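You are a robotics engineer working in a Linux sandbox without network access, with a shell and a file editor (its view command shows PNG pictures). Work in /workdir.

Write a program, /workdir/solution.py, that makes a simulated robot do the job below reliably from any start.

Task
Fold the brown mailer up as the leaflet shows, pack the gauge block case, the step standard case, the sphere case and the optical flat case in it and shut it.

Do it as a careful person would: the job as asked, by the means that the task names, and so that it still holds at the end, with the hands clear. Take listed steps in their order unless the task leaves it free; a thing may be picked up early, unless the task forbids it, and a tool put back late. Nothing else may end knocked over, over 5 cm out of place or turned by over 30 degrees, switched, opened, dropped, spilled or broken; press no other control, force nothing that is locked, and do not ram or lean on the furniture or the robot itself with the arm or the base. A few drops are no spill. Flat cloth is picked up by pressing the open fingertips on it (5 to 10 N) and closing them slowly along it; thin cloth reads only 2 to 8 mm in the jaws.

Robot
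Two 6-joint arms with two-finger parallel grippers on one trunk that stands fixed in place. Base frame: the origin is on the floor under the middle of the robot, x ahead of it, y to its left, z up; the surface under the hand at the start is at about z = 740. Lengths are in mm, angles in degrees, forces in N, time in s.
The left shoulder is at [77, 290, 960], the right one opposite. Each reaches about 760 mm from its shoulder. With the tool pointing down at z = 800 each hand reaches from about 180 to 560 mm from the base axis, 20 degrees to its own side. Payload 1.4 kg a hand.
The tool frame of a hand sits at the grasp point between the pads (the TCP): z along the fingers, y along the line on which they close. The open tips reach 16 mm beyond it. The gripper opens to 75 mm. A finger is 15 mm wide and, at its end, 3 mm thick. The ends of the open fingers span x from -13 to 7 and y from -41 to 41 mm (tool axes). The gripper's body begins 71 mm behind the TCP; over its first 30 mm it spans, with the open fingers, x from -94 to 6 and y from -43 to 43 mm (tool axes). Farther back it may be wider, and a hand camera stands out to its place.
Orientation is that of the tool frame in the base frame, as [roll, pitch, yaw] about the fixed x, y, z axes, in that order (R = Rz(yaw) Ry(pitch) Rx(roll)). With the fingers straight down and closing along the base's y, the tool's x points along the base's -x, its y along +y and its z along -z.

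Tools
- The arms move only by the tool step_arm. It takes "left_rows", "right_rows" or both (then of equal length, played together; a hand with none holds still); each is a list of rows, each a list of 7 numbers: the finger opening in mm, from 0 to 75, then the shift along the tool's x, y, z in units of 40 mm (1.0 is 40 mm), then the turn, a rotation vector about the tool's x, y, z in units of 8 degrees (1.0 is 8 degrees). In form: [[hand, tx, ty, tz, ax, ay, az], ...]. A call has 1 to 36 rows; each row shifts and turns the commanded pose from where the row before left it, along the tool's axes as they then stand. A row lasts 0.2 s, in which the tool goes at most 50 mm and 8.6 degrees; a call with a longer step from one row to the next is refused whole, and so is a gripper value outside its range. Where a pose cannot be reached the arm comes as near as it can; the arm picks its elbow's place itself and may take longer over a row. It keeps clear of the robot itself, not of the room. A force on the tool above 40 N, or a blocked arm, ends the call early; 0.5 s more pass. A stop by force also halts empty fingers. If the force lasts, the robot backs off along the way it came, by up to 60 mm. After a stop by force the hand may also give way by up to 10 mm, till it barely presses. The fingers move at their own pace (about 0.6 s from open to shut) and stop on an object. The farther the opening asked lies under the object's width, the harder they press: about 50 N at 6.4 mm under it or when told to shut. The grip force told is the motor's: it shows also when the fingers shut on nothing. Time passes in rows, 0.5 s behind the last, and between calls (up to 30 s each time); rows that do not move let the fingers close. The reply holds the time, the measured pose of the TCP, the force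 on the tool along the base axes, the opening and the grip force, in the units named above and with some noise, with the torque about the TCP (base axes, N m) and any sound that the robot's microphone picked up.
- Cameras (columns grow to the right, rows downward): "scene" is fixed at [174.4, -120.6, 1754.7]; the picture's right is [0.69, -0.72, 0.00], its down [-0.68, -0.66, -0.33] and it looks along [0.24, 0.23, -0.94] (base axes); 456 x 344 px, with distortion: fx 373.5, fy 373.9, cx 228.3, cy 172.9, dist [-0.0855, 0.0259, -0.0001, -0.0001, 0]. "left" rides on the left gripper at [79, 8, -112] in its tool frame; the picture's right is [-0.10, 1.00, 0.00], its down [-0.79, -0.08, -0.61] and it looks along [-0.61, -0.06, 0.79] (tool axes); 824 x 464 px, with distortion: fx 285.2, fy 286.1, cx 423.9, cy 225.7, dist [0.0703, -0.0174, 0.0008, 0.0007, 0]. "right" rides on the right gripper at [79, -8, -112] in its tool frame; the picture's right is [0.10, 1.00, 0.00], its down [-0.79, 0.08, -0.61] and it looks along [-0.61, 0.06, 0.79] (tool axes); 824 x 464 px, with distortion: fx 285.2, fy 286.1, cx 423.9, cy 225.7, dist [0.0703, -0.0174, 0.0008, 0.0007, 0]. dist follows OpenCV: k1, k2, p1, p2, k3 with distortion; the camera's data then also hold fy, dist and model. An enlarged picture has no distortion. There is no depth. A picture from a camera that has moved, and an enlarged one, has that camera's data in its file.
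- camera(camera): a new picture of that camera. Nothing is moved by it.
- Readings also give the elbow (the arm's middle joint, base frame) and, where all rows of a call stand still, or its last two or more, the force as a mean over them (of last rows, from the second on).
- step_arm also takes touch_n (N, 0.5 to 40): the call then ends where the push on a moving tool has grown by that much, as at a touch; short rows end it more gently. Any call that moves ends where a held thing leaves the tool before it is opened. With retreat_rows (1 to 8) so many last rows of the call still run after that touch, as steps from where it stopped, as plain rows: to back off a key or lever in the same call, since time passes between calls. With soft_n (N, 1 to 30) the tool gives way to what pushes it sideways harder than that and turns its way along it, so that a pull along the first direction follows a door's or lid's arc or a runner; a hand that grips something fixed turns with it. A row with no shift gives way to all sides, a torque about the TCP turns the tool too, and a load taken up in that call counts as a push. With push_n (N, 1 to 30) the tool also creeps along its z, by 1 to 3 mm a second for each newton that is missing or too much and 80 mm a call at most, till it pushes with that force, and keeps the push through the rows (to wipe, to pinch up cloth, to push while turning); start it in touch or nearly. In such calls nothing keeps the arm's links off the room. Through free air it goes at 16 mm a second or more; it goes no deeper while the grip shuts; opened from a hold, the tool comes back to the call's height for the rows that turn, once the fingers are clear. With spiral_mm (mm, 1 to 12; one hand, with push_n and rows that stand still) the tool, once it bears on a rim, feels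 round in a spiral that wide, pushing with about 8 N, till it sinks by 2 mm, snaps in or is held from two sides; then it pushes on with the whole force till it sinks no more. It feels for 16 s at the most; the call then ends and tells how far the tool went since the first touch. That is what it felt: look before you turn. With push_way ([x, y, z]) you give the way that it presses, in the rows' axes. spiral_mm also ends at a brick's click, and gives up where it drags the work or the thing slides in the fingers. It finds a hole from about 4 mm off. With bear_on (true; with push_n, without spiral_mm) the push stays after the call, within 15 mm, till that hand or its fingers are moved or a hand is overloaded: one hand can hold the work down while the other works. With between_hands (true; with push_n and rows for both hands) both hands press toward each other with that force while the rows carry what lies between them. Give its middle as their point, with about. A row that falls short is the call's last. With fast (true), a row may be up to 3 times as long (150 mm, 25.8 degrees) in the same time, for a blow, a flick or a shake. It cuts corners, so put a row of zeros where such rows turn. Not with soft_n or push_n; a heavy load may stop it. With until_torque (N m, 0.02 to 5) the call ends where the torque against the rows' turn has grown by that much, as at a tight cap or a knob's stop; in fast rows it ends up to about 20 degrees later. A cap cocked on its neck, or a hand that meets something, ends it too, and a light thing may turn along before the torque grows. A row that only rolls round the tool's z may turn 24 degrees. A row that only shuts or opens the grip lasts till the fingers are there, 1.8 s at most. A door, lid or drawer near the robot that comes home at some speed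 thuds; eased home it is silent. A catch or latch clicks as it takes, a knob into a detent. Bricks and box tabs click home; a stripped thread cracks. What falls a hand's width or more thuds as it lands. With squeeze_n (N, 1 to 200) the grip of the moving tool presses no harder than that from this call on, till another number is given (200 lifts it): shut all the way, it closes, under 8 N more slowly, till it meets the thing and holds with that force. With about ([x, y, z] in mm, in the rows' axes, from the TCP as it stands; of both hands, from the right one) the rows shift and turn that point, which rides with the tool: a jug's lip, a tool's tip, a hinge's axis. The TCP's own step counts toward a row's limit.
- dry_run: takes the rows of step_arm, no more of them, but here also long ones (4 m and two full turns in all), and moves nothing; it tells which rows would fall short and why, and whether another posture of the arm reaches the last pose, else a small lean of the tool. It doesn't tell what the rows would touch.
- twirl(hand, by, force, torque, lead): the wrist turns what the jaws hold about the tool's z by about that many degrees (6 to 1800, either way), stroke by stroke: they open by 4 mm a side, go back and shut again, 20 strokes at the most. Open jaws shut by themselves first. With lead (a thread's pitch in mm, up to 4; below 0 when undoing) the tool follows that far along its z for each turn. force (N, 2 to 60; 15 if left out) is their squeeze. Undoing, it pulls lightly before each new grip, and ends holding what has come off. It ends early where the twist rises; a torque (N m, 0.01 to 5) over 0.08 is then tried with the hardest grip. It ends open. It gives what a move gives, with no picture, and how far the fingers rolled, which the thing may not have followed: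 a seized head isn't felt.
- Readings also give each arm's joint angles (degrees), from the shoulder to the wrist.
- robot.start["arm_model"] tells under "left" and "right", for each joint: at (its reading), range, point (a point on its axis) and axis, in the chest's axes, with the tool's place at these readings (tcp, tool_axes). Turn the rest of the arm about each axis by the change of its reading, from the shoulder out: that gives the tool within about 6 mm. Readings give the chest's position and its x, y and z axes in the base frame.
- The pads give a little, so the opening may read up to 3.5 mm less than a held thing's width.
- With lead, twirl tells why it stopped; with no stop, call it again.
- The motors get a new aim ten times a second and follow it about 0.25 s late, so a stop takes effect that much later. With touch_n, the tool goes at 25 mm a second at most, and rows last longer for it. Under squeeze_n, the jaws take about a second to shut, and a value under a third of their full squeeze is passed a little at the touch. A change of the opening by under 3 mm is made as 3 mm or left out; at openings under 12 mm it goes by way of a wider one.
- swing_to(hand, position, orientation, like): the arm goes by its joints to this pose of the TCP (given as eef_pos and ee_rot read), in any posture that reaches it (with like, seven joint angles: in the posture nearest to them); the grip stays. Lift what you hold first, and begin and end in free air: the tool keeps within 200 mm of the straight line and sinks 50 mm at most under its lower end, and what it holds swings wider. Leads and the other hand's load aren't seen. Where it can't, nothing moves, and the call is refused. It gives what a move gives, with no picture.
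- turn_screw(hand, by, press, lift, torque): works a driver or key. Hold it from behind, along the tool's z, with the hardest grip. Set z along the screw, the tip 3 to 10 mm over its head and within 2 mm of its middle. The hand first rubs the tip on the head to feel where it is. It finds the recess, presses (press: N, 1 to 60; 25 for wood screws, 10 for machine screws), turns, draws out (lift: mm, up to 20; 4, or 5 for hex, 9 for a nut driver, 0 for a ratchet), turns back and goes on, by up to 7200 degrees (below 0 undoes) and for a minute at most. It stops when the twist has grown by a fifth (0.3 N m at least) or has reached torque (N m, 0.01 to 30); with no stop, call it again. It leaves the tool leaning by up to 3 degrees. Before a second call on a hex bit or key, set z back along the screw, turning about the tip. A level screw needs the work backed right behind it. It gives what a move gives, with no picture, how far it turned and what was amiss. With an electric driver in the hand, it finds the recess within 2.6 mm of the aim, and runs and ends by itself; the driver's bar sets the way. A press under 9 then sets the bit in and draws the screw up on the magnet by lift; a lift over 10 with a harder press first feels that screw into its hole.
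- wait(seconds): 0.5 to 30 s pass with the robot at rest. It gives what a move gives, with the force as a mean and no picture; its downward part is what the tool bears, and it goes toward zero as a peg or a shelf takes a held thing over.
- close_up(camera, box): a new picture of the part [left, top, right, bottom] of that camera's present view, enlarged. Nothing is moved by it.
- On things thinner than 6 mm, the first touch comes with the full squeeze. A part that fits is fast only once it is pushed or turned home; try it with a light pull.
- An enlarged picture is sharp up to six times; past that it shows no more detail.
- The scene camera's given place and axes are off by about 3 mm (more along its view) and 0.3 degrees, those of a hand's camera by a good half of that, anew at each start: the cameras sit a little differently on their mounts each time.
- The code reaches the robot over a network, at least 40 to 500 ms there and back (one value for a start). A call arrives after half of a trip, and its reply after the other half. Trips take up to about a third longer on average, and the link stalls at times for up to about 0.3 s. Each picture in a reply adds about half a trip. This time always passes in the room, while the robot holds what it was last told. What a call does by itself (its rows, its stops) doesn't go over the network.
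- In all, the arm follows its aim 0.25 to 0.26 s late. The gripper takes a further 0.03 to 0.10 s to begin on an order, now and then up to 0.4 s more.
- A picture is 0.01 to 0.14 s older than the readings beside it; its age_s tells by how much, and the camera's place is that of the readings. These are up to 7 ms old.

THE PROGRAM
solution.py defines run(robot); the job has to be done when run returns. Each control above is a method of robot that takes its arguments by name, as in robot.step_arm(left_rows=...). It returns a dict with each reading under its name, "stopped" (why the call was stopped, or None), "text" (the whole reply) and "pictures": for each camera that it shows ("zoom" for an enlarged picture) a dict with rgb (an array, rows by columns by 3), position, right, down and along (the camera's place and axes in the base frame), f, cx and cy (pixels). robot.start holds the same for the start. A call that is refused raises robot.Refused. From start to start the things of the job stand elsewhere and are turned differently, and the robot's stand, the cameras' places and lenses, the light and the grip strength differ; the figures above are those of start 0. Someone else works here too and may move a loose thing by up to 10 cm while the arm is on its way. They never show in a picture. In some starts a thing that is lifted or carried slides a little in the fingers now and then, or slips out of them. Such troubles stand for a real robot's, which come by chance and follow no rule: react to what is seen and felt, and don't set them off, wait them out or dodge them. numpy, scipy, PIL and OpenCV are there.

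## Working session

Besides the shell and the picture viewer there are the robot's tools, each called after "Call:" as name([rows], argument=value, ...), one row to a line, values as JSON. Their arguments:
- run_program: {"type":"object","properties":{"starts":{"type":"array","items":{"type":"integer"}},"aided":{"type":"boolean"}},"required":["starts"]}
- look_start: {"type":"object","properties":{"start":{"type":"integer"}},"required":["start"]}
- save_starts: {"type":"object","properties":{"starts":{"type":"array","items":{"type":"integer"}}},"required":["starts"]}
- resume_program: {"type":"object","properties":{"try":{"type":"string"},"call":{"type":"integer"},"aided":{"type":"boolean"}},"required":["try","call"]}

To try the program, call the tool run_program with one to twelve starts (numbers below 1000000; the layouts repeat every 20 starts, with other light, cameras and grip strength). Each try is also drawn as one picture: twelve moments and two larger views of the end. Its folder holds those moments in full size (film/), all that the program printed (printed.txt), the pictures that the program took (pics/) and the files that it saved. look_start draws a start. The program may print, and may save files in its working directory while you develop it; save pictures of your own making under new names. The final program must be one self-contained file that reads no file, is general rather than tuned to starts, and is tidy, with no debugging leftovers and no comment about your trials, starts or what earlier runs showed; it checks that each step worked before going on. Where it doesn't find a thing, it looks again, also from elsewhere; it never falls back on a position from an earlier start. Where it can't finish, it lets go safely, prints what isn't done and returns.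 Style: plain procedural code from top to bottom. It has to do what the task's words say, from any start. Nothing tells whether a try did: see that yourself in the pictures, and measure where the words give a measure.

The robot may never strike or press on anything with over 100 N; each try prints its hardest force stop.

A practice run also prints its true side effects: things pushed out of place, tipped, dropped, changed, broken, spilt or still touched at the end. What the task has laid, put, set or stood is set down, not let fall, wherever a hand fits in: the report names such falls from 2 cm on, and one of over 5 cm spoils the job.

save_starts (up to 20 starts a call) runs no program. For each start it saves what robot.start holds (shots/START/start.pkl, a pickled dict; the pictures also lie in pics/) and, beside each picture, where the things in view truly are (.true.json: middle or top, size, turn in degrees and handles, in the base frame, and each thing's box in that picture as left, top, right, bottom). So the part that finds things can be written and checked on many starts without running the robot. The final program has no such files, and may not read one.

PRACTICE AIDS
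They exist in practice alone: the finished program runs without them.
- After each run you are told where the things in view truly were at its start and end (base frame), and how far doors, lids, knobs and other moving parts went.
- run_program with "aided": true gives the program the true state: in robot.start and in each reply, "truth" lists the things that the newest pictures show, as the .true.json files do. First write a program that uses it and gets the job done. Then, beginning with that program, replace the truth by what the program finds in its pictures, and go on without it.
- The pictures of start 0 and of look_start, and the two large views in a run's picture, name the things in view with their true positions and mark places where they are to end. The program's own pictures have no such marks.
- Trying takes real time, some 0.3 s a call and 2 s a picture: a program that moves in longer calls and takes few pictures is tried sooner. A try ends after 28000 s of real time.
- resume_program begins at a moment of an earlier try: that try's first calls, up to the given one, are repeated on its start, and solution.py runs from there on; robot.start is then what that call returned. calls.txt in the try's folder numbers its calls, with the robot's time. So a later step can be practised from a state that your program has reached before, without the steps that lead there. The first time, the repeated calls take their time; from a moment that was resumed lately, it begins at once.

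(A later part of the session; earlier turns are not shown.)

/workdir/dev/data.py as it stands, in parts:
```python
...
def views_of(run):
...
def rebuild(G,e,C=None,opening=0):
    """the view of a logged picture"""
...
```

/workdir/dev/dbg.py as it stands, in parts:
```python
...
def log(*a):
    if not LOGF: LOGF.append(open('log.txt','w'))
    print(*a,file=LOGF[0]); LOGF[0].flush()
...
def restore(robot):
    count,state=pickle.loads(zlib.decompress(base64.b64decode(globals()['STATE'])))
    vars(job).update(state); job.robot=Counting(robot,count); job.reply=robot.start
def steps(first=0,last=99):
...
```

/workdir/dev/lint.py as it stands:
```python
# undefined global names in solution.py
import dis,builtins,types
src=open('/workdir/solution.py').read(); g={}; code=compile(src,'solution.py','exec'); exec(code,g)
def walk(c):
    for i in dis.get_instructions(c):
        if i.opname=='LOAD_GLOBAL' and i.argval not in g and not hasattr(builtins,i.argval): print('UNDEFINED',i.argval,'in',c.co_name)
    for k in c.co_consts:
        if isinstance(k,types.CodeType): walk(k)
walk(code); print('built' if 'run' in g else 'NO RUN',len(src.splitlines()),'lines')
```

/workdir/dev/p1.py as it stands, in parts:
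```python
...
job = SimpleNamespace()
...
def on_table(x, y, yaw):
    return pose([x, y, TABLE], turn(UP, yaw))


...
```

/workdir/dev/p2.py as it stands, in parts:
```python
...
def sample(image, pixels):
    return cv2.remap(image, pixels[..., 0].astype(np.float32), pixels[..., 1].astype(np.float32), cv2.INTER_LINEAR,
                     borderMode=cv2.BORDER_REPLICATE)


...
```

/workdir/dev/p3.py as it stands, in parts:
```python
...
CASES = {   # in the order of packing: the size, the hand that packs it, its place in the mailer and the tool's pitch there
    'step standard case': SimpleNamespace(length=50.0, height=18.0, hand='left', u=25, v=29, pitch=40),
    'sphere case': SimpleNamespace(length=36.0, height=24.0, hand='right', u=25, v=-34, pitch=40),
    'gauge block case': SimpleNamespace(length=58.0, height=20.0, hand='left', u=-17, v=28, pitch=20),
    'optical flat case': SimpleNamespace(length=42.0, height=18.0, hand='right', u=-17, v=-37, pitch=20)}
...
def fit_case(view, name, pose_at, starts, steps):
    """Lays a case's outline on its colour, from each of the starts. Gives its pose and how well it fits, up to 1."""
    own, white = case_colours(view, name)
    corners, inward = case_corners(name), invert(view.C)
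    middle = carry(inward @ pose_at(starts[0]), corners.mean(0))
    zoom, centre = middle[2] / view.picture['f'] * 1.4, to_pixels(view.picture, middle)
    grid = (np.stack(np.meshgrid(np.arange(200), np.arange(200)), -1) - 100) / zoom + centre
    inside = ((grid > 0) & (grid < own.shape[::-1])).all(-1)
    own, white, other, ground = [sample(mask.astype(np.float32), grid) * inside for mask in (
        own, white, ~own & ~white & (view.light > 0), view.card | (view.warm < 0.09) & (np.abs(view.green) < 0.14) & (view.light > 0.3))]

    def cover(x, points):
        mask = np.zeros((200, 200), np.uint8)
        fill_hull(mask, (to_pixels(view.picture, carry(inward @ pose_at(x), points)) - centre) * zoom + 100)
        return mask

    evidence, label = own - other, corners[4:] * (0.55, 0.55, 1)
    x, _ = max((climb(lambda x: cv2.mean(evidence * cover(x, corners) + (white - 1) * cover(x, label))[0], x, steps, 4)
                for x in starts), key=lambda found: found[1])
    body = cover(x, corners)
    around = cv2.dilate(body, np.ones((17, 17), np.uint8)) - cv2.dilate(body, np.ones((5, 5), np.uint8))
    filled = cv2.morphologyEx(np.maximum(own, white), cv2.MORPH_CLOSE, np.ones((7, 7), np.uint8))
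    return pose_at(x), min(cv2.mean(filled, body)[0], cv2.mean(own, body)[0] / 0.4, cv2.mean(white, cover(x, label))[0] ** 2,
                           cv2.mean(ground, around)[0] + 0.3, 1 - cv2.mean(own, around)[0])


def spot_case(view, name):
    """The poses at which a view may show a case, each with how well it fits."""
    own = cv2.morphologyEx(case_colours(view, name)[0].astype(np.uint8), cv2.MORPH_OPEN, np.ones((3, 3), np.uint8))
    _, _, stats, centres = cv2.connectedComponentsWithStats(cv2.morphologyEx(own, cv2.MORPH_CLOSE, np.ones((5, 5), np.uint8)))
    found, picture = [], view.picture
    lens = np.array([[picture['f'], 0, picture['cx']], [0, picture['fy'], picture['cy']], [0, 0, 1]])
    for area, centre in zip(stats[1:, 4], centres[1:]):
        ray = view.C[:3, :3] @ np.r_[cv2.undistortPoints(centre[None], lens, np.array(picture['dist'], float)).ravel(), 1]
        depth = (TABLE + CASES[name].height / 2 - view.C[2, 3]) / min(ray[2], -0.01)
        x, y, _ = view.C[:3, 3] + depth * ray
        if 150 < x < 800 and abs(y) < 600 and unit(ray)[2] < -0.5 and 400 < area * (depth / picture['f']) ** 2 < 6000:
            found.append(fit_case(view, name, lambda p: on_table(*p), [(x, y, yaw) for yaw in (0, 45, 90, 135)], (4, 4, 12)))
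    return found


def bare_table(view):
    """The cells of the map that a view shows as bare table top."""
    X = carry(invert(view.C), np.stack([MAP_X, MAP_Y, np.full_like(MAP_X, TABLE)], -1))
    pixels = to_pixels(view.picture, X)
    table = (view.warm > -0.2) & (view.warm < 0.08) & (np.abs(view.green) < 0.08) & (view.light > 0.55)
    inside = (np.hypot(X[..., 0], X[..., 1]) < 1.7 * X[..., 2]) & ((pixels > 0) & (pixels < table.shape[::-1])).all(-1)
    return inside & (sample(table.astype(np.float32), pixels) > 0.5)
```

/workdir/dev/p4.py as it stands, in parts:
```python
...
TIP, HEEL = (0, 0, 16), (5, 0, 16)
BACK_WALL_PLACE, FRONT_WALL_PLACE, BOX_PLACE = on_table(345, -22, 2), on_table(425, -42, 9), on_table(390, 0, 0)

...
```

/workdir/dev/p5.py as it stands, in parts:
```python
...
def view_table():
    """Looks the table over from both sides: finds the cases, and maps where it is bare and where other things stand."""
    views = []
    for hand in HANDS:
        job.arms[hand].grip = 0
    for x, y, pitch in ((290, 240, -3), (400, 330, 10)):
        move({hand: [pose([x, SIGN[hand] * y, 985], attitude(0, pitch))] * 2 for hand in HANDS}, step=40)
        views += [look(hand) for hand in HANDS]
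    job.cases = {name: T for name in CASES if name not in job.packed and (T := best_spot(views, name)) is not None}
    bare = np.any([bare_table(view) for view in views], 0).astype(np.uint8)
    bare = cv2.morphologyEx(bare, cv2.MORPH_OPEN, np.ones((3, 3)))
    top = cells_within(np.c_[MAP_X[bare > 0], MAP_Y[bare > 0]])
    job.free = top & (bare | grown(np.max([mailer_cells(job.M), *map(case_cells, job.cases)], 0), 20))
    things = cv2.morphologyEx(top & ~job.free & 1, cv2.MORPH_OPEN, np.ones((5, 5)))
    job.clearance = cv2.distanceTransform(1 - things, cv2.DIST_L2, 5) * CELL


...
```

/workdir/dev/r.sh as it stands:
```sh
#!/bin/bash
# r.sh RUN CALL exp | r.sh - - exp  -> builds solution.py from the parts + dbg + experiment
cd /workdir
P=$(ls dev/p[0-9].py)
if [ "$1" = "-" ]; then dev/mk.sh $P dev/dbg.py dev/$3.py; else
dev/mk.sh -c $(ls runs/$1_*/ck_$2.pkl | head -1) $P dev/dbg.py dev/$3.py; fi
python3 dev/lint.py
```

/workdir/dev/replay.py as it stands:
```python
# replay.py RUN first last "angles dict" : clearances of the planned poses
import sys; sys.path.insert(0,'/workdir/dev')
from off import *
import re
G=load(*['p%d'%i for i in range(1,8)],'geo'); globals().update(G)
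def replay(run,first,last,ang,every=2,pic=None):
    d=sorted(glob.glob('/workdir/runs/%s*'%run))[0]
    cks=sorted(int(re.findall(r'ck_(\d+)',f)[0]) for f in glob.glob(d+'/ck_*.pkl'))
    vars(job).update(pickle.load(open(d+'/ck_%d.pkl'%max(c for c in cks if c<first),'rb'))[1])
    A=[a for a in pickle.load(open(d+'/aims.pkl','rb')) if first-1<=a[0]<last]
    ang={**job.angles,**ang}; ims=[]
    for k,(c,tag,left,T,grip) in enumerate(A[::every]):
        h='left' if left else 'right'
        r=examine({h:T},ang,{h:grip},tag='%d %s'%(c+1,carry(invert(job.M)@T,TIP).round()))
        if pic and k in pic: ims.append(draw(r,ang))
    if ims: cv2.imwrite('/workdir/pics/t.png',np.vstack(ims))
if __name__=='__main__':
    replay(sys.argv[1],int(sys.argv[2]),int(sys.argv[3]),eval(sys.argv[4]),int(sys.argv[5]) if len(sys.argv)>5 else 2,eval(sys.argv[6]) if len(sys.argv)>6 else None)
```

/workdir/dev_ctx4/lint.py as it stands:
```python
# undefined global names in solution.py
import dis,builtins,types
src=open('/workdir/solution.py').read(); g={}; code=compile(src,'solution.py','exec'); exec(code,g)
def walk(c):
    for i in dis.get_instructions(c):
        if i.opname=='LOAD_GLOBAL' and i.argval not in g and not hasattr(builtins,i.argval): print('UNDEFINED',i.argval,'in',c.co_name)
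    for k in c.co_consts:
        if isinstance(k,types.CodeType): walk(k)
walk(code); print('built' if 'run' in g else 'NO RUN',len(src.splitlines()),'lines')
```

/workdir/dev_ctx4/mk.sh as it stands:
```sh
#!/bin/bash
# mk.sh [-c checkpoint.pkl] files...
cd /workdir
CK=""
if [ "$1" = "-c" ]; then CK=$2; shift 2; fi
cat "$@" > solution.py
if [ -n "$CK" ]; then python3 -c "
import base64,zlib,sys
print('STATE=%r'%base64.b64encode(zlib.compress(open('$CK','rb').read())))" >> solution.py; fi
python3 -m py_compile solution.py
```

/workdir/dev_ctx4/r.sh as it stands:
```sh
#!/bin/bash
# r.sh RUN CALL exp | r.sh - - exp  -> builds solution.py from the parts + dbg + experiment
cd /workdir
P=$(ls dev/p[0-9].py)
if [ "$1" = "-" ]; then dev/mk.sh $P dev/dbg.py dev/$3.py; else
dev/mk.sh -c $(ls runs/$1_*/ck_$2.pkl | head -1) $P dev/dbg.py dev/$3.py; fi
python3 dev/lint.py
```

View /workdir/pics/t.png

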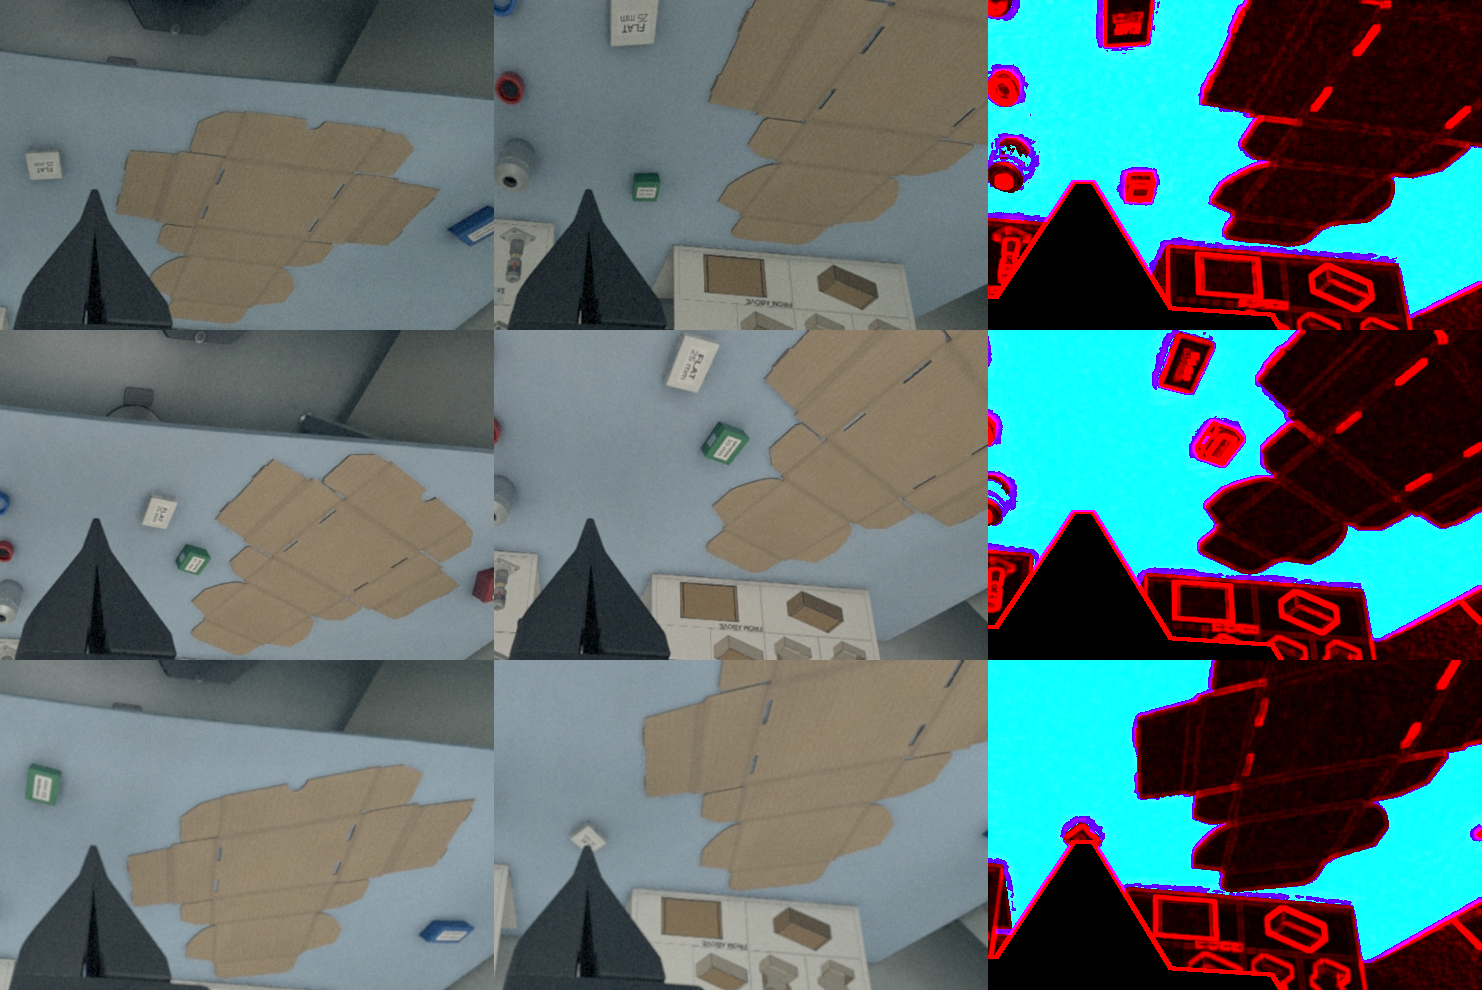

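```bash
cd /workdir; python3 - <<'E'
def sub(f,a,b):
    s=open(f).read(); assert s.count(a)==1,(f,a); open(f,'w').write(s.replace(a,b))
sub('dev/p3.py',"""    table = (view.warm > -0.2) & (view.warm < 0.08) & (np.abs(view.green) < 0.08) & (view.light > 0.55)
""","""    contrast = cv2.morphologyEx(np.log(view.light + 0.05), cv2.MORPH_GRADIENT, np.ones((5, 5)))
    table = (view.warm > -0.2) & (view.warm < 0.08) & (np.abs(view.green) < 0.08) & (view.light > 0.55) & (contrast < 0.12)
""")
sub('dev/p3.py',"""    return pose_at(x), min(""","""    light = sample(view.light, grid)
    job.dbg=(np.percentile(light[cover(x, label) > 0], [10,50,80])/np.percentile(light[around>0],70)).round(2),round(cv2.mean(ground, around)[0],2)
    return pose_at(x), min(""")
sub('dev/p5.py',"((290, 240, -3), (400, 330, 10))","((290, 240, -3), (400, 350, 10), (470, 190, 15))")
sub('dev/p4.py',"on_table(425, -42, 9)","on_table(430, -42, 9)")
E
cat > dev/t4.py <<'E'
import sys; sys.path.insert(0,'/workdir/dev')
from replay import *
from data import views_of,rebuild
_f=G['fit_case']
def f(v,n,*a):
    T,q=_f(v,n,*a)
    if q>.55: print('  ',n[:2],'%.2f'%q,T[:2,3].round(),*job.dbg)
    return T,q
G['fit_case']=f
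for run in ('065_start0','064_start1','064_start7','064_start14','064_start19'):
    L=views_of(run); job.tints={}; print(run)
    for e in [e for e in L if e['tag'] in('over','view_table')][:4]:
        v=rebuild(G,e)
        for n in list(CASES)[3 if run!='065_start0' else 0:]: spot_case(v,n)
E
python3 dev/t4.py
```

```text
065_start0
   st 0.70 [406. 315.] [1.   1.24 1.4 ] 1.0
   sp 0.84 [ 561. -236.] [0.92 1.11 1.19] 1.0
   ga 0.73 [293. 298.] [0.95 1.36 1.54] 1.0
   op 0.79 [ 370. -304.] [1.01 1.26 1.33] 0.91
   op 0.90 [ 370. -296.] [1.12 1.32 1.44] 1.0
   op 0.64 [ 463. -521.] [0.67 0.8  0.95] 0.47
   st 0.74 [408. 315.] [0.92 1.25 1.48] 1.0
   sp 0.86 [ 563. -235.] [1.03 1.24 1.31] 0.99
   op 0.83 [ 369. -296.] [1.06 1.37 1.47] 0.65
   op 0.57 [ 460. -523.] [0.67 0.81 0.95] 0.52
064_start1
   op 0.85 [ 553. -233.] [0.99 1.2  1.27] 1.0
   op 0.63 [ 432. -569.] [0.64 0.78 0.87] 0.49
   op 0.91 [ 549. -227.] [1.11 1.25 1.36] 1.0
064_start7
   op 0.95 [ 302. -242.] [1.12 1.38 1.5 ] 1.0
   op 0.68 [ 367. -574.] [0.64 0.78 0.93] 0.49
   op 0.68 [620.  87.] [1.15 1.23 1.26] 0.66
   op 0.77 [617.  81.] [1.24 1.28 1.31] 0.77
064_start14
   op 0.82 [ 406. -204.] [1.12 1.27 1.37] 1.0
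   op 0.91 [ 406. -197.] [1.12 1.31 1.41] 1.0
   op 0.71 [ 515. -518.] [0.73 0.83 0.92] 0.52
   op 0.92 [ 405. -198.] [1.08 1.35 1.46] 0.91
   op 0.61 [ 511. -522.] [0.69 0.8  0.94] 0.51
064_start19
   op 0.68 [ 467. -570.] [0.71 0.82 0.94] 0.49
   op 0.71 [ 464. -570.] [0.67 0.79 0.93] 0.49
```

```bash
cd /workdir; python3 - <<'E'
import re
s=open('dev/p3.py').read()
a=s.index("    light = sample(view.light, grid)"); b=s.index("def spot_case")
s=s[:a]+'''    light = sample(view.light, grid)
    ink, paper = np.percentile(light[cover(x, label) > 0], (10, 80)) if cover(x, label).any() and around.any() else (0, 0)
    if paper == 0:
        return pose_at(x), 0
    return pose_at(x), min(cv2.mean(filled, body)[0], cv2.mean(own, body)[0] / 0.4, cv2.mean(white, cover(x, label))[0] ** 2,
                           cv2.mean(ground, around)[0] + 0.3, 1 - cv2.mean(own, around)[0], 4.5 * (1 - ink / paper),
                           paper / max(np.percentile(light[around > 0], 70), 0.1) - 0.42)


'''+s[b:]
open('dev/p3.py','w').write(s)
E
python3 dev/t3.py 065_start0 064_start14 064_start19 | grep start; dev/r.sh - - all
```

```text
built 1662 lines
Traceback (most recent call last):
  File "/workdir/dev/t3.py", line 12, in <module>
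    t=time.time(); view_table(); print(run,'%.1fs'%(time.time()-t),{n[:2]:T[:2,3].round().tolist() for n,T in job.cases.items()})
                   ~~~~~~~~~~^^
  File "<string>", line 1163, in view_table
  File "/workdir/dev/t3.py", line 11, in <lambda>
    V=[rebuild(G,e) for e in over]; it=iter(V); G['look']=lambda h:next(it); G['move']=lambda *a,**k:True
                                                                   ~~~~^^^^
StopIteration
```

View /workdir/pics/t.png

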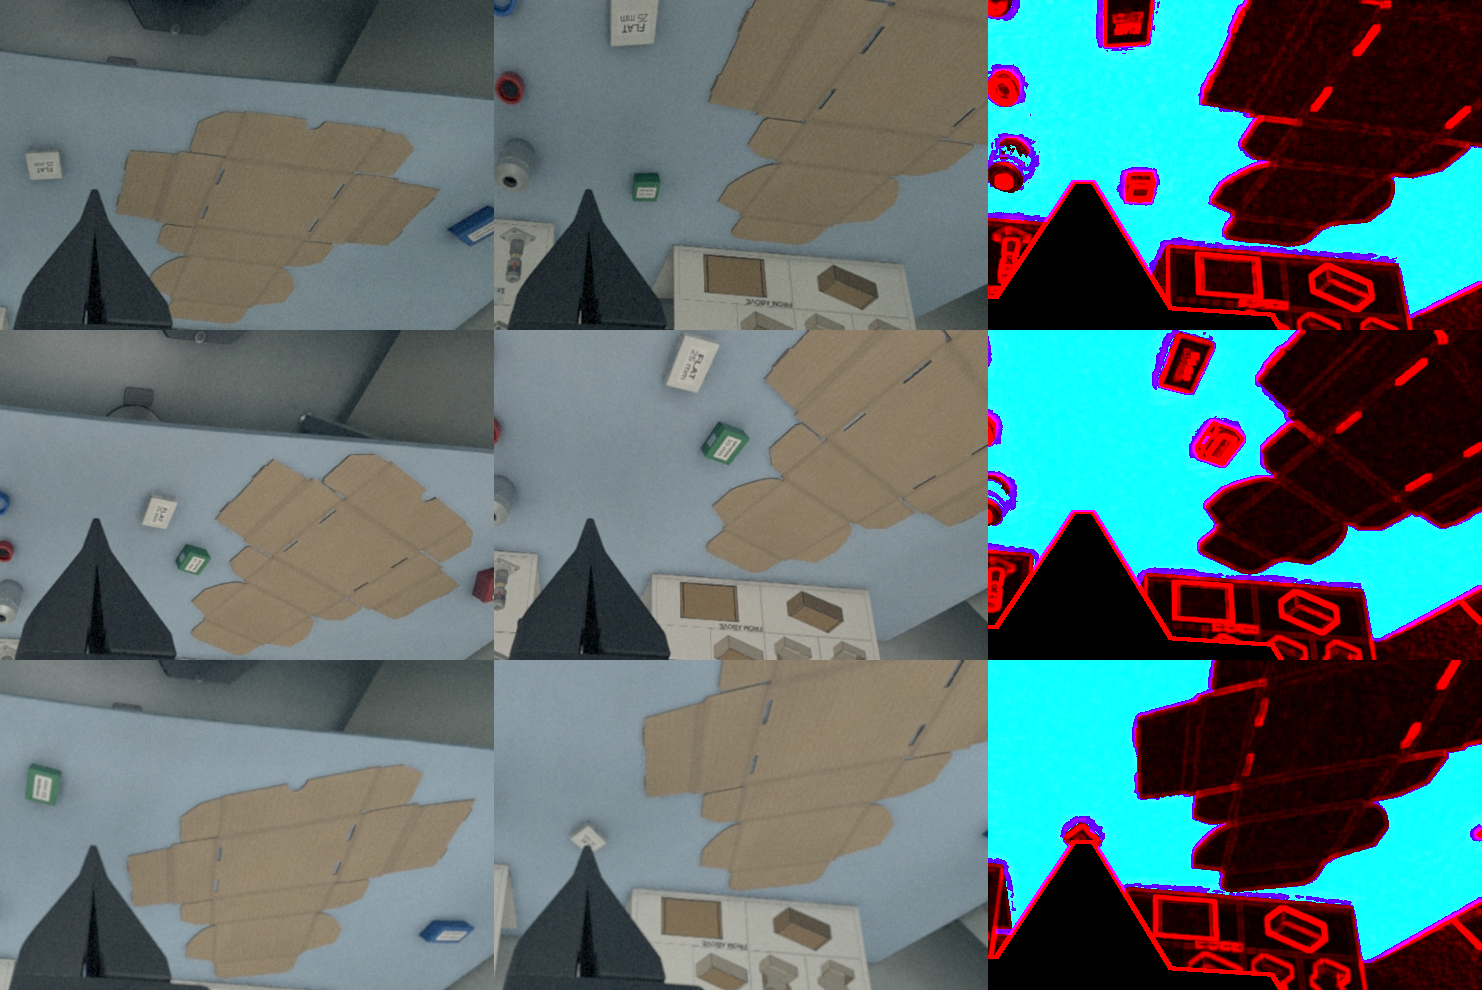

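```bash
cd /workdir; sed -i 's/it=iter(V)/it=iter(V+V)/' dev/t3.py; python3 dev/t3.py 065_start0 064_start14 064_start7 2>&1 | grep -A3 start | cut -c1-150; cat > dev/r.sh <<'E'
#!/bin/bash
# r.sh RUN_startS CALL first last | r.sh - - exp  -> builds solution.py from the parts + dbg + experiment
cd /workdir
P=$(ls dev/p[0-9].py)
if [ "$1" = "-" ]; then dev/mk.sh $P dev/dbg.py dev/$3.py; else
if [ -f dev/$3.py ]; then X=dev/$3.py; else printf "def run(robot):\n    restore(robot); steps($3,$4)\n" > /tmp/x.py; X=/tmp/x.py; fi
dev/mk.sh -c runs/$1/ck_$2.pkl $P dev/dbg.py $X; fi
python3 dev/lint.py
E
dev/r.sh - - all
```

```text
065_start0 6.3s {'st': [408.0, 315.0], 'sp': [563.0, -235.0], 'ga': [293.0, 298.0], 'op': [370.0, -296.0]}
 second st 0 ('left', 0, 12) [535. 210.] 1.9s
 second ga 6 ('left', 90, 0) [535. 290.] 16.5s
 second op 0 ('right', 0, 12) [ 535. -305.] 2.6s
064_start14 6.9s {'st': [390.0, 325.0], 'sp': [480.0, -129.0], 'ga': [481.0, 343.0], 'op': [405.0, -198.0]}
 first sp 0 ('right', 0, 25) [ 555. -205.] 2.9s
 first ga 0 ('left', 0, 12) [545. 350.] 5.4s
 first op 0 ('right', 0, 12) [ 550. -275.] 2.7s
--
064_start7 5.5s {'st': [418.0, 305.0], 'sp': [501.0, -176.0], 'ga': [282.0, 271.0], 'op': [302.0, -242.0]}
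 first sp 0 ('right', 0, 38) [ 555. -205.] 2.3s
 first ga 0 ('left', 0, 25) [535. 235.] 2.6s
 first op 7 ('right', 90, 12) [ 535. -290.] 16.4s
built 1662 lines
```

Call:
run_program(starts=[0,3,7,9,14,18], aided=true)

```text
start 0: the program ran to its end; ended at 881 s after 416 calls; force stops 0; side effects: none; picture: runs/066_start0/film.png
truly, at the start (base frame, mm): brown mailer middle [403.0, 18.0, 741.0], turned -92.0 degrees; gauge block case middle [297.0, 298.0, 750.0], turned -86.0 degrees; brown mailer inside top [407.0, 18.0, 743.0], turned -92.0 degrees; step standard case middle [411.0, 315.0, 749.0], turned 153.0 degrees; sphere case middle [566.0, -237.0, 752.0], turned 96.0 degrees; optical flat case middle [372.0, -298.0, 749.0], turned -82.0 degrees; brown mailer right front ear middle [317.0, -87.0, 741.0], turned to -0.0 degrees (shut 90.0, open 0.0); brown mailer right wall top middle [397.0, -132.0, 741.0], turned to 0.0 degrees (shut 90.0, open 0.0); brown mailer right inner wall middle [395.0, -163.0, 741.0], turned to 0.0 degrees (shut 90.0, open 0.0); brown mailer right outer wall middle [398.0, -99.0, 741.0], turned to -0.0 degrees (shut 90.0, open 0.0); brown mailer left front ear middle [326.0, 130.0, 741.0], turned to -0.0 degrees (shut 90.0, open 0.0); brown mailer front wall middle [321.0, 22.0, 741.0], turned to 0.0 degrees (shut 90.0, open 0.0); brown mailer left outer wall middle [408.0, 136.0, 741.0], turned to -0.0 degrees (shut 90.0, open 0.0); brown mailer left wall top middle [410.0, 168.0, 741.0], turned to 0.0 degrees (shut 90.0, open 0.0); brown mailer left inner wall middle [411.0, 200.0, 741.0], turned to 0.0 degrees (shut 90.0, open 0.0); brown mailer right back ear middle [480.0, -94.0, 741.0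], turned to 0.0 degrees (shut 90.0, open 0.0)
truly, at the end (base frame, mm): brown mailer middle [416.0, 0.0, 741.0], turned -90.0 degrees; gauge block case middle [531.0, 288.0, 750.0], turned -89.0 degrees; brown mailer inside top [420.0, 0.0, 743.0], turned -90.0 degrees; step standard case middle [537.0, 209.0, 749.0], turned 90.0 degrees; sphere case middle [566.0, -237.0, 752.0], turned 96.0 degrees; optical flat case middle [530.0, -309.0, 749.0], turned -89.0 degrees; brown mailer right wall top middle [415.0, -85.0, 801.0], turned to 70.1 degrees (shut 90.0, open 0.0); brown mailer right front ear middle [381.0, -85.0, 772.0], turned to 89.4 degrees (shut 90.0, open 0.0); brown mailer front wall middle [358.0, 1.0, 770.0], turned to 82.2 degrees (shut 90.0, open 0.0); brown mailer lid middle [483.0, 0.0, 851.0], turned to 0.8 degrees (shut 90.0, open 0.0); brown mailer right inner wall middle [415.0, -80.0, 773.0], turned to 107.1 degrees (shut 90.0, open 0.0); brown mailer left front ear middle [382.0, 87.0, 772.0], turned to 85.9 degrees (shut 90.0, open 0.0); brown mailer right outer wall middle [415.0, -88.0, 771.0], turned to 89.7 degrees (shut 90.0, open 0.0); brown mailer right lid wing middle [483.0, -98.0, 852.0], turned to 0.1 degrees (shut 90.0, open 0.0); brown mailer left lid wing middle [484.0, 98.0, 852.0], turned to 0.1 degrees (shut 90.0, open 0.0); brown mailer right back ear middle [449.0, -85.0, 772.0], turned to 89.4 degrees (shut 90.0, open 0.0)
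truly, parts that move: brown mailer right front ear turns from 90 (shut) to 0 (open) degrees: -0 at the start, -6.8 to 153.6 on the way, 89.4 at the end; brown mailer right wall top turns from 90 (shut) to 0 (open) degrees: 0 at the start, -0.4 to 104.6 on the way, 70.1 at the end; brown mailer right inner wall turns from 90 (shut) to 0 (open) degrees: 0 at the start, 0 to 107.3 on the way, 107.1 at the end; brown mailer right outer wall turns from 90 (shut) to 0 (open) degrees: -0 at the start, -0.1 to 92 on the way, 89.7 at the end; brown mailer left front ear turns from 90 (shut) to 0 (open) degrees: -0 at the start, -9.2 to 144.7 on the way, 85.9 at the end; brown mailer front wall turns from 90 (shut) to 0 (open) degrees: 0 at the start, 0 to 138.2 on the way, 82.2 at the end; brown mailer left outer wall turns from 90 (shut) to 0 (open) degrees: -0 at the start, -0 to 0.8 on the way, 0.3 at the end; brown mailer left wall top turns from 90 (shut) to 0 (open) degrees: 0 at the start, -0.2 to 0.4 on the way, 0.3 at the end
 STOPPED 394 stopped in row 3 (right hand): the held thing left the tool; the commanded pose is now the measured one
 STOPPED 395 stopped in row 2 (right hand): the held thing left the tool; the commanded pose is now the measured one
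FAILED 416 the right side wall did not lock 0@0 1@50 2@118 3@194 4@239 5@302 6@366

start 3: the program ran to its end; ended at 1130 s after 688 calls; force stops 0; side effects: none; picture: runs/066_start3/film.png
truly, at the start (base frame, mm): brown mailer middle [445.0, 115.0, 741.0], turned -96.0 degrees; gauge block case middle [659.0, 395.0, 750.0], turned -16.0 degrees; brown mailer inside top [449.0, 115.0, 743.0], turned -96.0 degrees; step standard case middle [413.0, 425.0, 749.0], turned -99.0 degrees; sphere case middle [526.0, -109.0, 752.0], turned -178.0 degrees; optical flat case middle [415.0, -254.0, 749.0], turned -116.0 degrees; brown mailer right front ear middle [353.0, 16.0, 741.0], turned to -0.0 degrees (shut 90.0, open 0.0); brown mailer left front ear middle [376.0, 232.0, 741.0], turned to -0.0 degrees (shut 90.0, open 0.0); brown mailer right inner wall middle [426.0, -66.0, 741.0], turned to 0.0 degrees (shut 90.0, open 0.0); brown mailer right wall top middle [429.0, -34.0, 741.0], turned to 0.0 degrees (shut 90.0, open 0.0); brown mailer right outer wall middle [433.0, -2.0, 741.0], turned to -0.0 degrees (shut 90.0, open 0.0); brown mailer front wall middle [363.0, 124.0, 741.0], turned to 0.0 degrees (shut 90.0, open 0.0); brown mailer left outer wall middle [458.0, 232.0, 741.0], turned to -0.0 degrees (shut 90.0, open 0.0); brown mailer left wall top middle [461.0, 264.0, 741.0], turned to 0.0 degrees (shut 90.0, open 0.0); brown mailer left inner wall middle [465.0, 296.0, 741.0], turned to 0.0 degrees (shut 90.0, open 0.0); brown mailer right back ear middle [515.0, -2.0, 741.0], turned to 0.0 degrees (shut 90.0, open 0.0)
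truly, at the end (base frame, mm): brown mailer middle [413.0, -40.0, 741.0], turned -84.0 degrees; gauge block case middle [524.0, 217.0, 750.0], turned -90.0 degrees; brown mailer inside top [417.0, -40.0, 743.0], turned -84.0 degrees; step standard case middle [413.0, 425.0, 749.0], turned -99.0 degrees; sphere case middle [538.0, -205.0, 752.0], turned -179.0 degrees; optical flat case middle [599.0, -207.0, 749.0], turned -89.0 degrees; brown mailer left lid wing middle [491.0, 66.0, 847.0], turned to -0.1 degrees (shut 90.0, open 0.0); brown mailer right lid wing middle [510.0, -129.0, 847.0], turned to 0.1 degrees (shut 90.0, open 0.0); brown mailer left inner wall middle [395.0, 141.0, 742.0], turned to 0.2 degrees (shut 90.0, open 0.0); brown mailer right inner wall middle [430.0, -221.0, 742.0], turned to -0.0 degrees (shut 90.0, open 0.0); brown mailer left wall top middle [398.0, 109.0, 742.0], turned to -0.2 degrees (shut 90.0, open 0.0); brown mailer left back ear middle [464.0, 74.0, 768.0], turned to 1.7 degrees (shut 90.0, open 0.0); brown mailer right wall top middle [427.0, -189.0, 742.0], turned to -0.0 degrees (shut 90.0, open 0.0); brown mailer left outer wall middle [401.0, 77.0, 742.0], turned to 0.0 degrees (shut 90.0, open 0.0); blue lens middle [415.0, -370.0, 750.0], turned -90.0 degrees; brown mailer right front ear middle [342.0, -156.0, 742.0], turned to 0.1 degrees (shut 90.0, open 0.0)
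truly, parts that move: brown mailer right front ear turns from 90 (shut) to 0 (open) degrees: -0 at the start, -0 to 0.1 on the way, 0.1 at the end; brown mailer left front ear turns from 90 (shut) to 0 (open) degrees: -0 at the start, -0 to 47.6 on the way, 23.5 at the end; brown mailer right inner wall turns from 90 (shut) to 0 (open) degrees: 0 at the start, 0 to 0.1 on the way, -0 at the end; brown mailer right wall top turns from 90 (shut) to 0 (open) degrees: 0 at the start, -0.1 to 0 on the way, -0 at the end; brown mailer right outer wall turns from 90 (shut) to 0 (open) degrees: -0 at the start, -0 to 0.5 on the way, 0 at the end; brown mailer front wall turns from 90 (shut) to 0 (open) degrees: 0 at the start, 0 to 0 on the way, -0 at the end; brown mailer left outer wall turns from 90 (shut) to 0 (open) degrees: -0 at the start, -0.1 to 1 on the way, 0 at the end; brown mailer left wall top turns from 90 (shut) to 0 (open) degrees: 0 at the start, -0.3 to 0 on the way, -0.2 at the end
FAILED 688 the front wall does not stand 0@0 1@50 2@184 3@253 4@297

start 7: the program ran to its end; ended at 678 s after 390 calls; force stops 0; side effects: none; picture: runs/066_start7/film.png
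truly, at the start (base frame, mm): brown mailer middle [309.0, 15.0, 741.0], turned -68.0 degrees; gauge block case middle [275.0, 268.0, 750.0], turned -159.0 degrees; brown mailer inside top [312.0, 16.0, 743.0], turned -68.0 degrees; step standard case middle [410.0, 301.0, 749.0], turned -40.0 degrees; sphere case middle [494.0, -179.0, 752.0], turned 74.0 degrees; optical flat case middle [297.0, -245.0, 749.0], turned 89.0 degrees; brown mailer left back ear middle [343.0, 146.0, 741.0], turned to 0.0 degrees (shut 90.0, open 0.0); brown mailer right front ear middle [274.0, -117.0, 741.0], turned to -0.0 degrees (shut 90.0, open 0.0); brown mailer right outer wall middle [353.0, -94.0, 741.0], turned to -0.0 degrees (shut 90.0, open 0.0); brown mailer right wall top middle [365.0, -124.0, 741.0], turned to 0.0 degrees (shut 90.0, open 0.0); brown mailer left lid wing middle [424.0, 168.0, 741.0], turned to 0.0 degrees (shut 90.0, open 0.0); brown mailer right inner wall middle [377.0, -153.0, 741.0], turned to 0.0 degrees (shut 90.0, open 0.0); brown mailer left outer wall middle [264.0, 124.0, 741.0], turned to -0.0 degrees (shut 90.0, open 0.0); brown mailer left wall top middle [252.0, 153.0, 741.0], turned to 0.0 degrees (shut 90.0, open 0.0); brown mailer back wall middle [386.0, 46.0, 741.0], turned to -0.0 degrees (shut 90.0, open 0.0); brown mailer left inner wall middle [240.0, 183.0, 741.0], turned to 0.0 degrees (shut 90.0, open 0.0)
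truly, at the end (base frame, mm): brown mailer middle [418.0, -45.0, 741.0], turned -84.0 degrees; gauge block case middle [529.0, 229.0, 750.0], turned -87.0 degrees; brown mailer inside top [422.0, -44.0, 743.0], turned -84.0 degrees; step standard case middle [530.0, 310.0, 749.0], turned -90.0 degrees; sphere case middle [550.0, -206.0, 752.0], turned 90.0 degrees; optical flat case middle [531.0, -291.0, 749.0], turned -89.0 degrees; brown mailer left lid wing middle [498.0, 63.0, 846.0], turned to -0.5 degrees (shut 90.0, open 0.0); brown mailer right lid wing middle [519.0, -133.0, 846.0], turned to 0.1 degrees (shut 90.0, open 0.0); brown mailer left inner wall middle [398.0, 136.0, 742.0], turned to 0.2 degrees (shut 90.0, open 0.0); brown mailer right inner wall middle [438.0, -225.0, 742.0], turned to 0.2 degrees (shut 90.0, open 0.0); brown mailer left wall top middle [402.0, 104.0, 742.0], turned to -0.2 degrees (shut 90.0, open 0.0); brown mailer right wall top middle [435.0, -194.0, 742.0], turned to 0.4 degrees (shut 90.0, open 0.0); brown mailer left back ear middle [469.0, 70.0, 768.0], turned to 0.7 degrees (shut 90.0, open 0.0); brown mailer right front ear middle [349.0, -162.0, 742.0], turned to 0.2 degrees (shut 90.0, open 0.0); brown mailer left outer wall middle [405.0, 72.0, 742.0], turned to 0.0 degrees (shut 90.0, open 0.0); brown mailer right outer wall middle [431.0, -162.0, 742.0], turned to 0.0 degrees (shut 90.0, open 0.0)
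truly, parts that move: brown mailer left back ear turns from 90 (shut) to 0 (open) degrees: 0 at the start, -10.2 to 51.9 on the way, 0.7 at the end; brown mailer right front ear turns from 90 (shut) to 0 (open) degrees: -0 at the start, -0 to 0.3 on the way, 0.2 at the end; brown mailer right outer wall turns from 90 (shut) to 0 (open) degrees: -0 at the start, -0 to 0.3 on the way, 0 at the end; brown mailer right wall top turns from 90 (shut) to 0 (open) degrees: 0 at the start, -0.2 to 0.4 on the way, 0.4 at the end; brown mailer left lid wing turns from 90 (shut) to 0 (open) degrees: 0 at the start, -0.5 to 0.1 on the way, -0.5 at the end; brown mailer right inner wall turns from 90 (shut) to 0 (open) degrees: 0 at the start, 0 to 0.3 on the way, 0.2 at the end; brown mailer left outer wall turns from 90 (shut) to 0 (open) degrees: -0 at the start, -0 to 0.8 on the way, 0 at the end; brown mailer left wall top turns from 90 (shut) to 0 (open) degrees: 0 at the start, -0.2 to 0 on the way, -0.2 at the end
FAILED 390 the front wall does not stand 0@0 1@44 2@178 3@210 4@252

start 9: the program ran to its end; ended at 840 s after 476 calls; force stops 0; side effects: cal box is still touched; picture: runs/066_start9/film.png
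truly, at the start (base frame, mm): brown mailer middle [457.0, 136.0, 741.0], turned -85.0 degrees; gauge block case middle [460.0, 476.0, 750.0], turned -59.0 degrees; brown mailer inside top [461.0, 137.0, 743.0], turned -85.0 degrees; step standard case middle [346.0, 323.0, 749.0], turned -115.0 degrees; sphere case middle [537.0, -274.0, 752.0], turned -94.0 degrees; optical flat case middle [463.0, -247.0, 749.0], turned -160.0 degrees; brown mailer left front ear middle [366.0, 238.0, 741.0], turned to -0.0 degrees (shut 90.0, open 0.0); brown mailer front wall middle [374.0, 129.0, 741.0], turned to 0.0 degrees (shut 90.0, open 0.0); brown mailer left outer wall middle [447.0, 253.0, 741.0], turned to -0.0 degrees (shut 90.0, open 0.0); brown mailer left wall top middle [444.0, 286.0, 741.0], turned to 0.0 degrees (shut 90.0, open 0.0); brown mailer left inner wall middle [441.0, 317.0, 741.0], turned to 0.0 degrees (shut 90.0, open 0.0); brown mailer right front ear middle [385.0, 21.0, 741.0], turned to -0.0 degrees (shut 90.0, open 0.0); brown mailer left back ear middle [529.0, 251.0, 741.0], turned to 0.0 degrees (shut 90.0, open 0.0); brown mailer back wall middle [540.0, 143.0, 741.0], turned to -0.0 degrees (shut 90.0, open 0.0); brown mailer right inner wall middle [472.0, -45.0, 741.0], turned to 0.0 degrees (shut 90.0, open 0.0); brown mailer right wall top middle [469.0, -13.0, 741.0], turned to 0.0 degrees (shut 90.0, open 0.0)
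truly, at the end (base frame, mm): brown mailer middle [394.0, -11.0, 741.0], turned -89.0 degrees; gauge block case middle [460.0, 476.0, 750.0], turned -59.0 degrees; brown mailer inside top [398.0, -11.0, 743.0], turned -89.0 degrees; step standard case middle [532.0, 330.0, 749.0], turned -90.0 degrees; sphere case middle [547.0, -212.0, 752.0], turned -90.0 degrees; optical flat case middle [562.0, -280.0, 749.0], turned -89.0 degrees; brown mailer left front ear middle [358.0, 74.0, 772.0], turned to 87.9 degrees (shut 90.0, open 0.0); brown mailer front wall middle [336.0, -13.0, 770.0], turned to 82.2 degrees (shut 90.0, open 0.0); brown mailer left back ear middle [427.0, 75.0, 772.0], turned to 87.5 degrees (shut 90.0, open 0.0); brown mailer left outer wall middle [392.0, 106.0, 742.0], turned to 0.0 degrees (shut 90.0, open 0.0); brown mailer back wall middle [453.0, -10.0, 770.0], turned to 81.5 degrees (shut 90.0, open 0.0); brown mailer right lid wing middle [465.0, -108.0, 852.0], turned to 0.1 degrees (shut 90.0, open 0.0); brown mailer right inner wall middle [398.0, -184.0, 775.0], turned to 11.0 degrees (shut 90.0, open 0.0); brown mailer left wall top middle [391.0, 138.0, 742.0], turned to -0.1 degrees (shut 90.0, open 0.0); brown mailer right front ear middle [362.0, -98.0, 772.0], turned to 88.3 degrees (shut 90.0, open 0.0); brown mailer right wall top middle [397.0, -160.0, 755.0], turned to 19.6 degrees (shut 90.0, open 0.0)
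truly, parts that move: brown mailer left front ear turns from 90 (shut) to 0 (open) degrees: -0 at the start, -8.7 to 147.9 on the way, 87.9 at the end; brown mailer front wall turns from 90 (shut) to 0 (open) degrees: 0 at the start, 0 to 138.3 on the way, 82.2 at the end; brown mailer left outer wall turns from 90 (shut) to 0 (open) degrees: -0 at the start, -0 to 1.1 on the way, 0 at the end; brown mailer left wall top turns from 90 (shut) to 0 (open) degrees: 0 at the start, -0.2 to 0 on the way, -0.1 at the end; brown mailer left inner wall turns from 90 (shut) to 0 (open) degrees: 0 at the start, 0 to 0.2 on the way, 0.1 at the end; brown mailer right front ear turns from 90 (shut) to 0 (open) degrees: -0 at the start, -7 to 148.3 on the way, 88.3 at the end; brown mailer left back ear turns from 90 (shut) to 0 (open) degrees: 0 at the start, -10.4 to 147.3 on the way, 87.5 at the end; brown mailer back wall turns from 90 (shut) to 0 (open) degrees: -0 at the start, -0 to 139.8 on the way, 81.5 at the end
FAILED 476 the right side flap was not caught 0@0 1@44 2@173 3@247 4@288 5@391 6@462

start 14: the program ran to its end; ended at 1063 s after 538 calls; force stops 0; side effects: cal box is still touched; picture: runs/066_start14/film.png
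truly, at the start (base frame, mm): brown mailer middle [460.0, 93.0, 741.0], turned -114.0 degrees; gauge block case middle [487.0, 339.0, 750.0], turned -145.0 degrees; brown mailer inside top [464.0, 91.0, 743.0], turned -114.0 degrees; step standard case middle [396.0, 322.0, 749.0], turned 56.0 degrees; sphere case middle [484.0, -133.0, 752.0], turned -13.0 degrees; optical flat case middle [408.0, -203.0, 749.0], turned -7.0 degrees; brown mailer right front ear middle [341.0, 27.0, 741.0], turned to -0.0 degrees (shut 90.0, open 0.0); brown mailer right inner wall middle [385.0, -73.0, 741.0], turned to 0.0 degrees (shut 90.0, open 0.0); brown mailer right wall top middle [398.0, -44.0, 741.0], turned to 0.0 degrees (shut 90.0, open 0.0); brown mailer right outer wall middle [412.0, -14.0, 741.0], turned to -0.0 degrees (shut 90.0, open 0.0); brown mailer left front ear middle [430.0, 225.0, 741.0], turned to -0.0 degrees (shut 90.0, open 0.0); brown mailer front wall middle [385.0, 127.0, 741.0], turned to 0.0 degrees (shut 90.0, open 0.0); brown mailer left outer wall middle [508.0, 200.0, 741.0], turned to -0.0 degrees (shut 90.0, open 0.0); brown mailer right back ear middle [490.0, -40.0, 741.0], turned to 0.0 degrees (shut 90.0, open 0.0); brown mailer left wall top middle [522.0, 229.0, 741.0], turned to 0.0 degrees (shut 90.0, open 0.0); brown mailer left inner wall middle [535.0, 258.0, 741.0], turned to 0.0 degrees (shut 90.0, open 0.0)
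truly, at the end (base frame, mm): brown mailer middle [401.0, -10.0, 741.0], turned -90.0 degrees; gauge block case middle [557.0, 344.0, 750.0], turned -91.0 degrees; brown mailer inside top [405.0, -10.0, 743.0], turned -90.0 degrees; step standard case middle [530.0, 205.0, 749.0], turned 90.0 degrees; sphere case middle [549.0, -215.0, 752.0], turned 0.0 degrees; optical flat case middle [547.0, -284.0, 749.0], turned -89.0 degrees; brown mailer left front ear middle [366.0, 75.0, 772.0], turned to 87.8 degrees (shut 90.0, open 0.0); brown mailer front wall middle [343.0, -11.0, 770.0], turned to 82.3 degrees (shut 90.0, open 0.0); brown mailer left back ear middle [435.0, 78.0, 772.0], turned to 83.1 degrees (shut 90.0, open 0.0); brown mailer left outer wall middle [400.0, 107.0, 742.0], turned to 0.0 degrees (shut 90.0, open 0.0); brown mailer back wall middle [459.0, -10.0, 770.0], turned to 81.0 degrees (shut 90.0, open 0.0); brown mailer right lid wing middle [472.0, -108.0, 851.0], turned to 0.1 degrees (shut 90.0, open 0.0); brown mailer right front ear middle [367.0, -95.0, 772.0], turned to 90.6 degrees (shut 90.0, open 0.0); brown mailer left wall top middle [400.0, 140.0, 742.0], turned to -0.1 degrees (shut 90.0, open 0.0); brown mailer right back ear middle [437.0, -94.0, 773.0], turned to 91.3 degrees (shut 90.0, open 0.0); brown mailer lid middle [471.0, -10.0, 851.0], turned to 1.3 degrees (shut 90.0, open 0.0)
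truly, parts that move: brown mailer right front ear turns from 90 (shut) to 0 (open) degrees: -0 at the start, -7.1 to 152 on the way, 90.6 at the end; brown mailer right inner wall turns from 90 (shut) to 0 (open) degrees: 0 at the start, -0.1 to 0.8 on the way, 0.8 at the end; brown mailer right wall top turns from 90 (shut) to 0 (open) degrees: 0 at the start, -0.2 to 3.2 on the way, 3.2 at the end; brown mailer right outer wall turns from 90 (shut) to 0 (open) degrees: -0 at the start, -0 to 0.2 on the way, 0 at the end; brown mailer left front ear turns from 90 (shut) to 0 (open) degrees: -0 at the start, -8.6 to 147.8 on the way, 87.8 at the end; brown mailer front wall turns from 90 (shut) to 0 (open) degrees: 0 at the start, 0 to 138.3 on the way, 82.3 at the end; brown mailer left outer wall turns from 90 (shut) to 0 (open) degrees: -0 at the start, -0 to 1.3 on the way, 0 at the end; brown mailer right back ear turns from 90 (shut) to 0 (open) degrees: 0 at the start, -1 to 153 on the way, 91.3 at the end
 STOPPED 206 stopped in row 2 (left hand): the held thing left the tool; the commanded pose is now the measured one
FAILED 538 the right side flap was not caught 0@0 1@46 2@190 3@285 4@346 5@449 6@521

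start 18: the program ran to its end; ended at 667 s after 424 calls; force stops 0; side effects: none; picture: runs/066_start18/film.png
truly, at the start (base frame, mm): brown mailer middle [391.0, 29.0, 741.0], turned -125.0 degrees; gauge block case middle [359.0, 322.0, 750.0], turned -27.0 degrees; brown mailer inside top [394.0, 27.0, 743.0], turned -125.0 degrees; step standard case middle [520.0, 373.0, 749.0], turned 106.0 degrees; sphere case middle [363.0, -320.0, 752.0], turned 50.0 degrees; optical flat case middle [338.0, -235.0, 749.0], turned -96.0 degrees; brown mailer right wall top middle [304.0, -93.0, 741.0], turned to 0.0 degrees (shut 90.0, open 0.0); brown mailer right inner wall middle [285.0, -119.0, 741.0], turned to 0.0 degrees (shut 90.0, open 0.0); brown mailer right outer wall middle [322.0, -66.0, 741.0], turned to -0.0 degrees (shut 90.0, open 0.0); brown mailer right back ear middle [394.0, -106.0, 741.0], turned to 0.0 degrees (shut 90.0, open 0.0); brown mailer right front ear middle [261.0, -12.0, 741.0], turned to -0.0 degrees (shut 90.0, open 0.0); brown mailer right lid wing middle [468.0, -146.0, 741.0], turned to 0.0 degrees (shut 90.0, open 0.0); brown mailer back wall middle [458.0, -19.0, 741.0], turned to -0.0 degrees (shut 90.0, open 0.0); brown mailer front wall middle [323.0, 77.0, 741.0], turned to 0.0 degrees (shut 90.0, open 0.0); brown mailer left front ear middle [387.0, 165.0, 741.0], turned to -0.0 degrees (shut 90.0, open 0.0); brown mailer lid middle [524.0, -66.0, 741.0], turned to -0.0 degrees (shut 90.0, open 0.0)
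truly, at the end (base frame, mm): brown mailer middle [426.0, -51.0, 741.0], turned -82.0 degrees; gauge block case middle [541.0, 282.0, 750.0], turned -91.0 degrees; brown mailer inside top [430.0, -51.0, 743.0], turned -82.0 degrees; step standard case middle [541.0, 204.0, 749.0], turned 89.0 degrees; sphere case middle [534.0, -289.0, 752.0], turned 90.0 degrees; optical flat case middle [552.0, -225.0, 749.0], turned -90.0 degrees; brown mailer left lid wing middle [502.0, 59.0, 846.0], turned to -0.3 degrees (shut 90.0, open 0.0); brown mailer right lid wing middle [530.0, -135.0, 846.0], turned to 0.1 degrees (shut 90.0, open 0.0); brown mailer left inner wall middle [400.0, 129.0, 742.0], turned to 0.2 degrees (shut 90.0, open 0.0); brown mailer right inner wall middle [452.0, -231.0, 742.0], turned to 0.1 degrees (shut 90.0, open 0.0); brown mailer left wall top middle [404.0, 97.0, 742.0], turned to -0.2 degrees (shut 90.0, open 0.0); brown mailer left back ear middle [472.0, 65.0, 768.0], turned to 0.6 degrees (shut 90.0, open 0.0); brown mailer right wall top middle [447.0, -199.0, 742.0], turned to -0.1 degrees (shut 90.0, open 0.0); brown mailer left outer wall middle [409.0, 65.0, 742.0], turned to 0.0 degrees (shut 90.0, open 0.0); brown mailer right front ear middle [361.0, -170.0, 742.0], turned to 0.1 degrees (shut 90.0, open 0.0); brown mailer right outer wall middle [443.0, -167.0, 742.0], turned to 0.0 degrees (shut 90.0, open 0.0)
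truly, parts that move: brown mailer right wall top turns from 90 (shut) to 0 (open) degrees: 0 at the start, -0.1 to 0 on the way, -0.1 at the end; brown mailer right inner wall turns from 90 (shut) to 0 (open) degrees: 0 at the start, 0 to 0.1 on the way, 0.1 at the end; brown mailer right outer wall turns from 90 (shut) to 0 (open) degrees: -0 at the start, -0 to 0.1 on the way, 0 at the end; brown mailer right back ear turns from 90 (shut) to 0 (open) degrees: 0 at the start, -1.1 to 0.1 on the way, -1 at the end; brown mailer right front ear turns from 90 (shut) to 0 (open) degrees: -0 at the start, -0 to 0.1 on the way, 0.1 at the end; brown mailer right lid wing turns from 90 (shut) to 0 (open) degrees: 0 at the start, 0 to 0.1 on the way, 0.1 at the end; brown mailer back wall turns from 90 (shut) to 0 (open) degrees: -0 at the start, -0 to 138.7 on the way, 70.5 at the end; brown mailer front wall turns from 90 (shut) to 0 (open) degrees: 0 at the start, 0 to 0.4 on the way, 0 at the end
FAILED 424 the front wall does not stand 0@0 1@54 2@151 3@224 4@271
```

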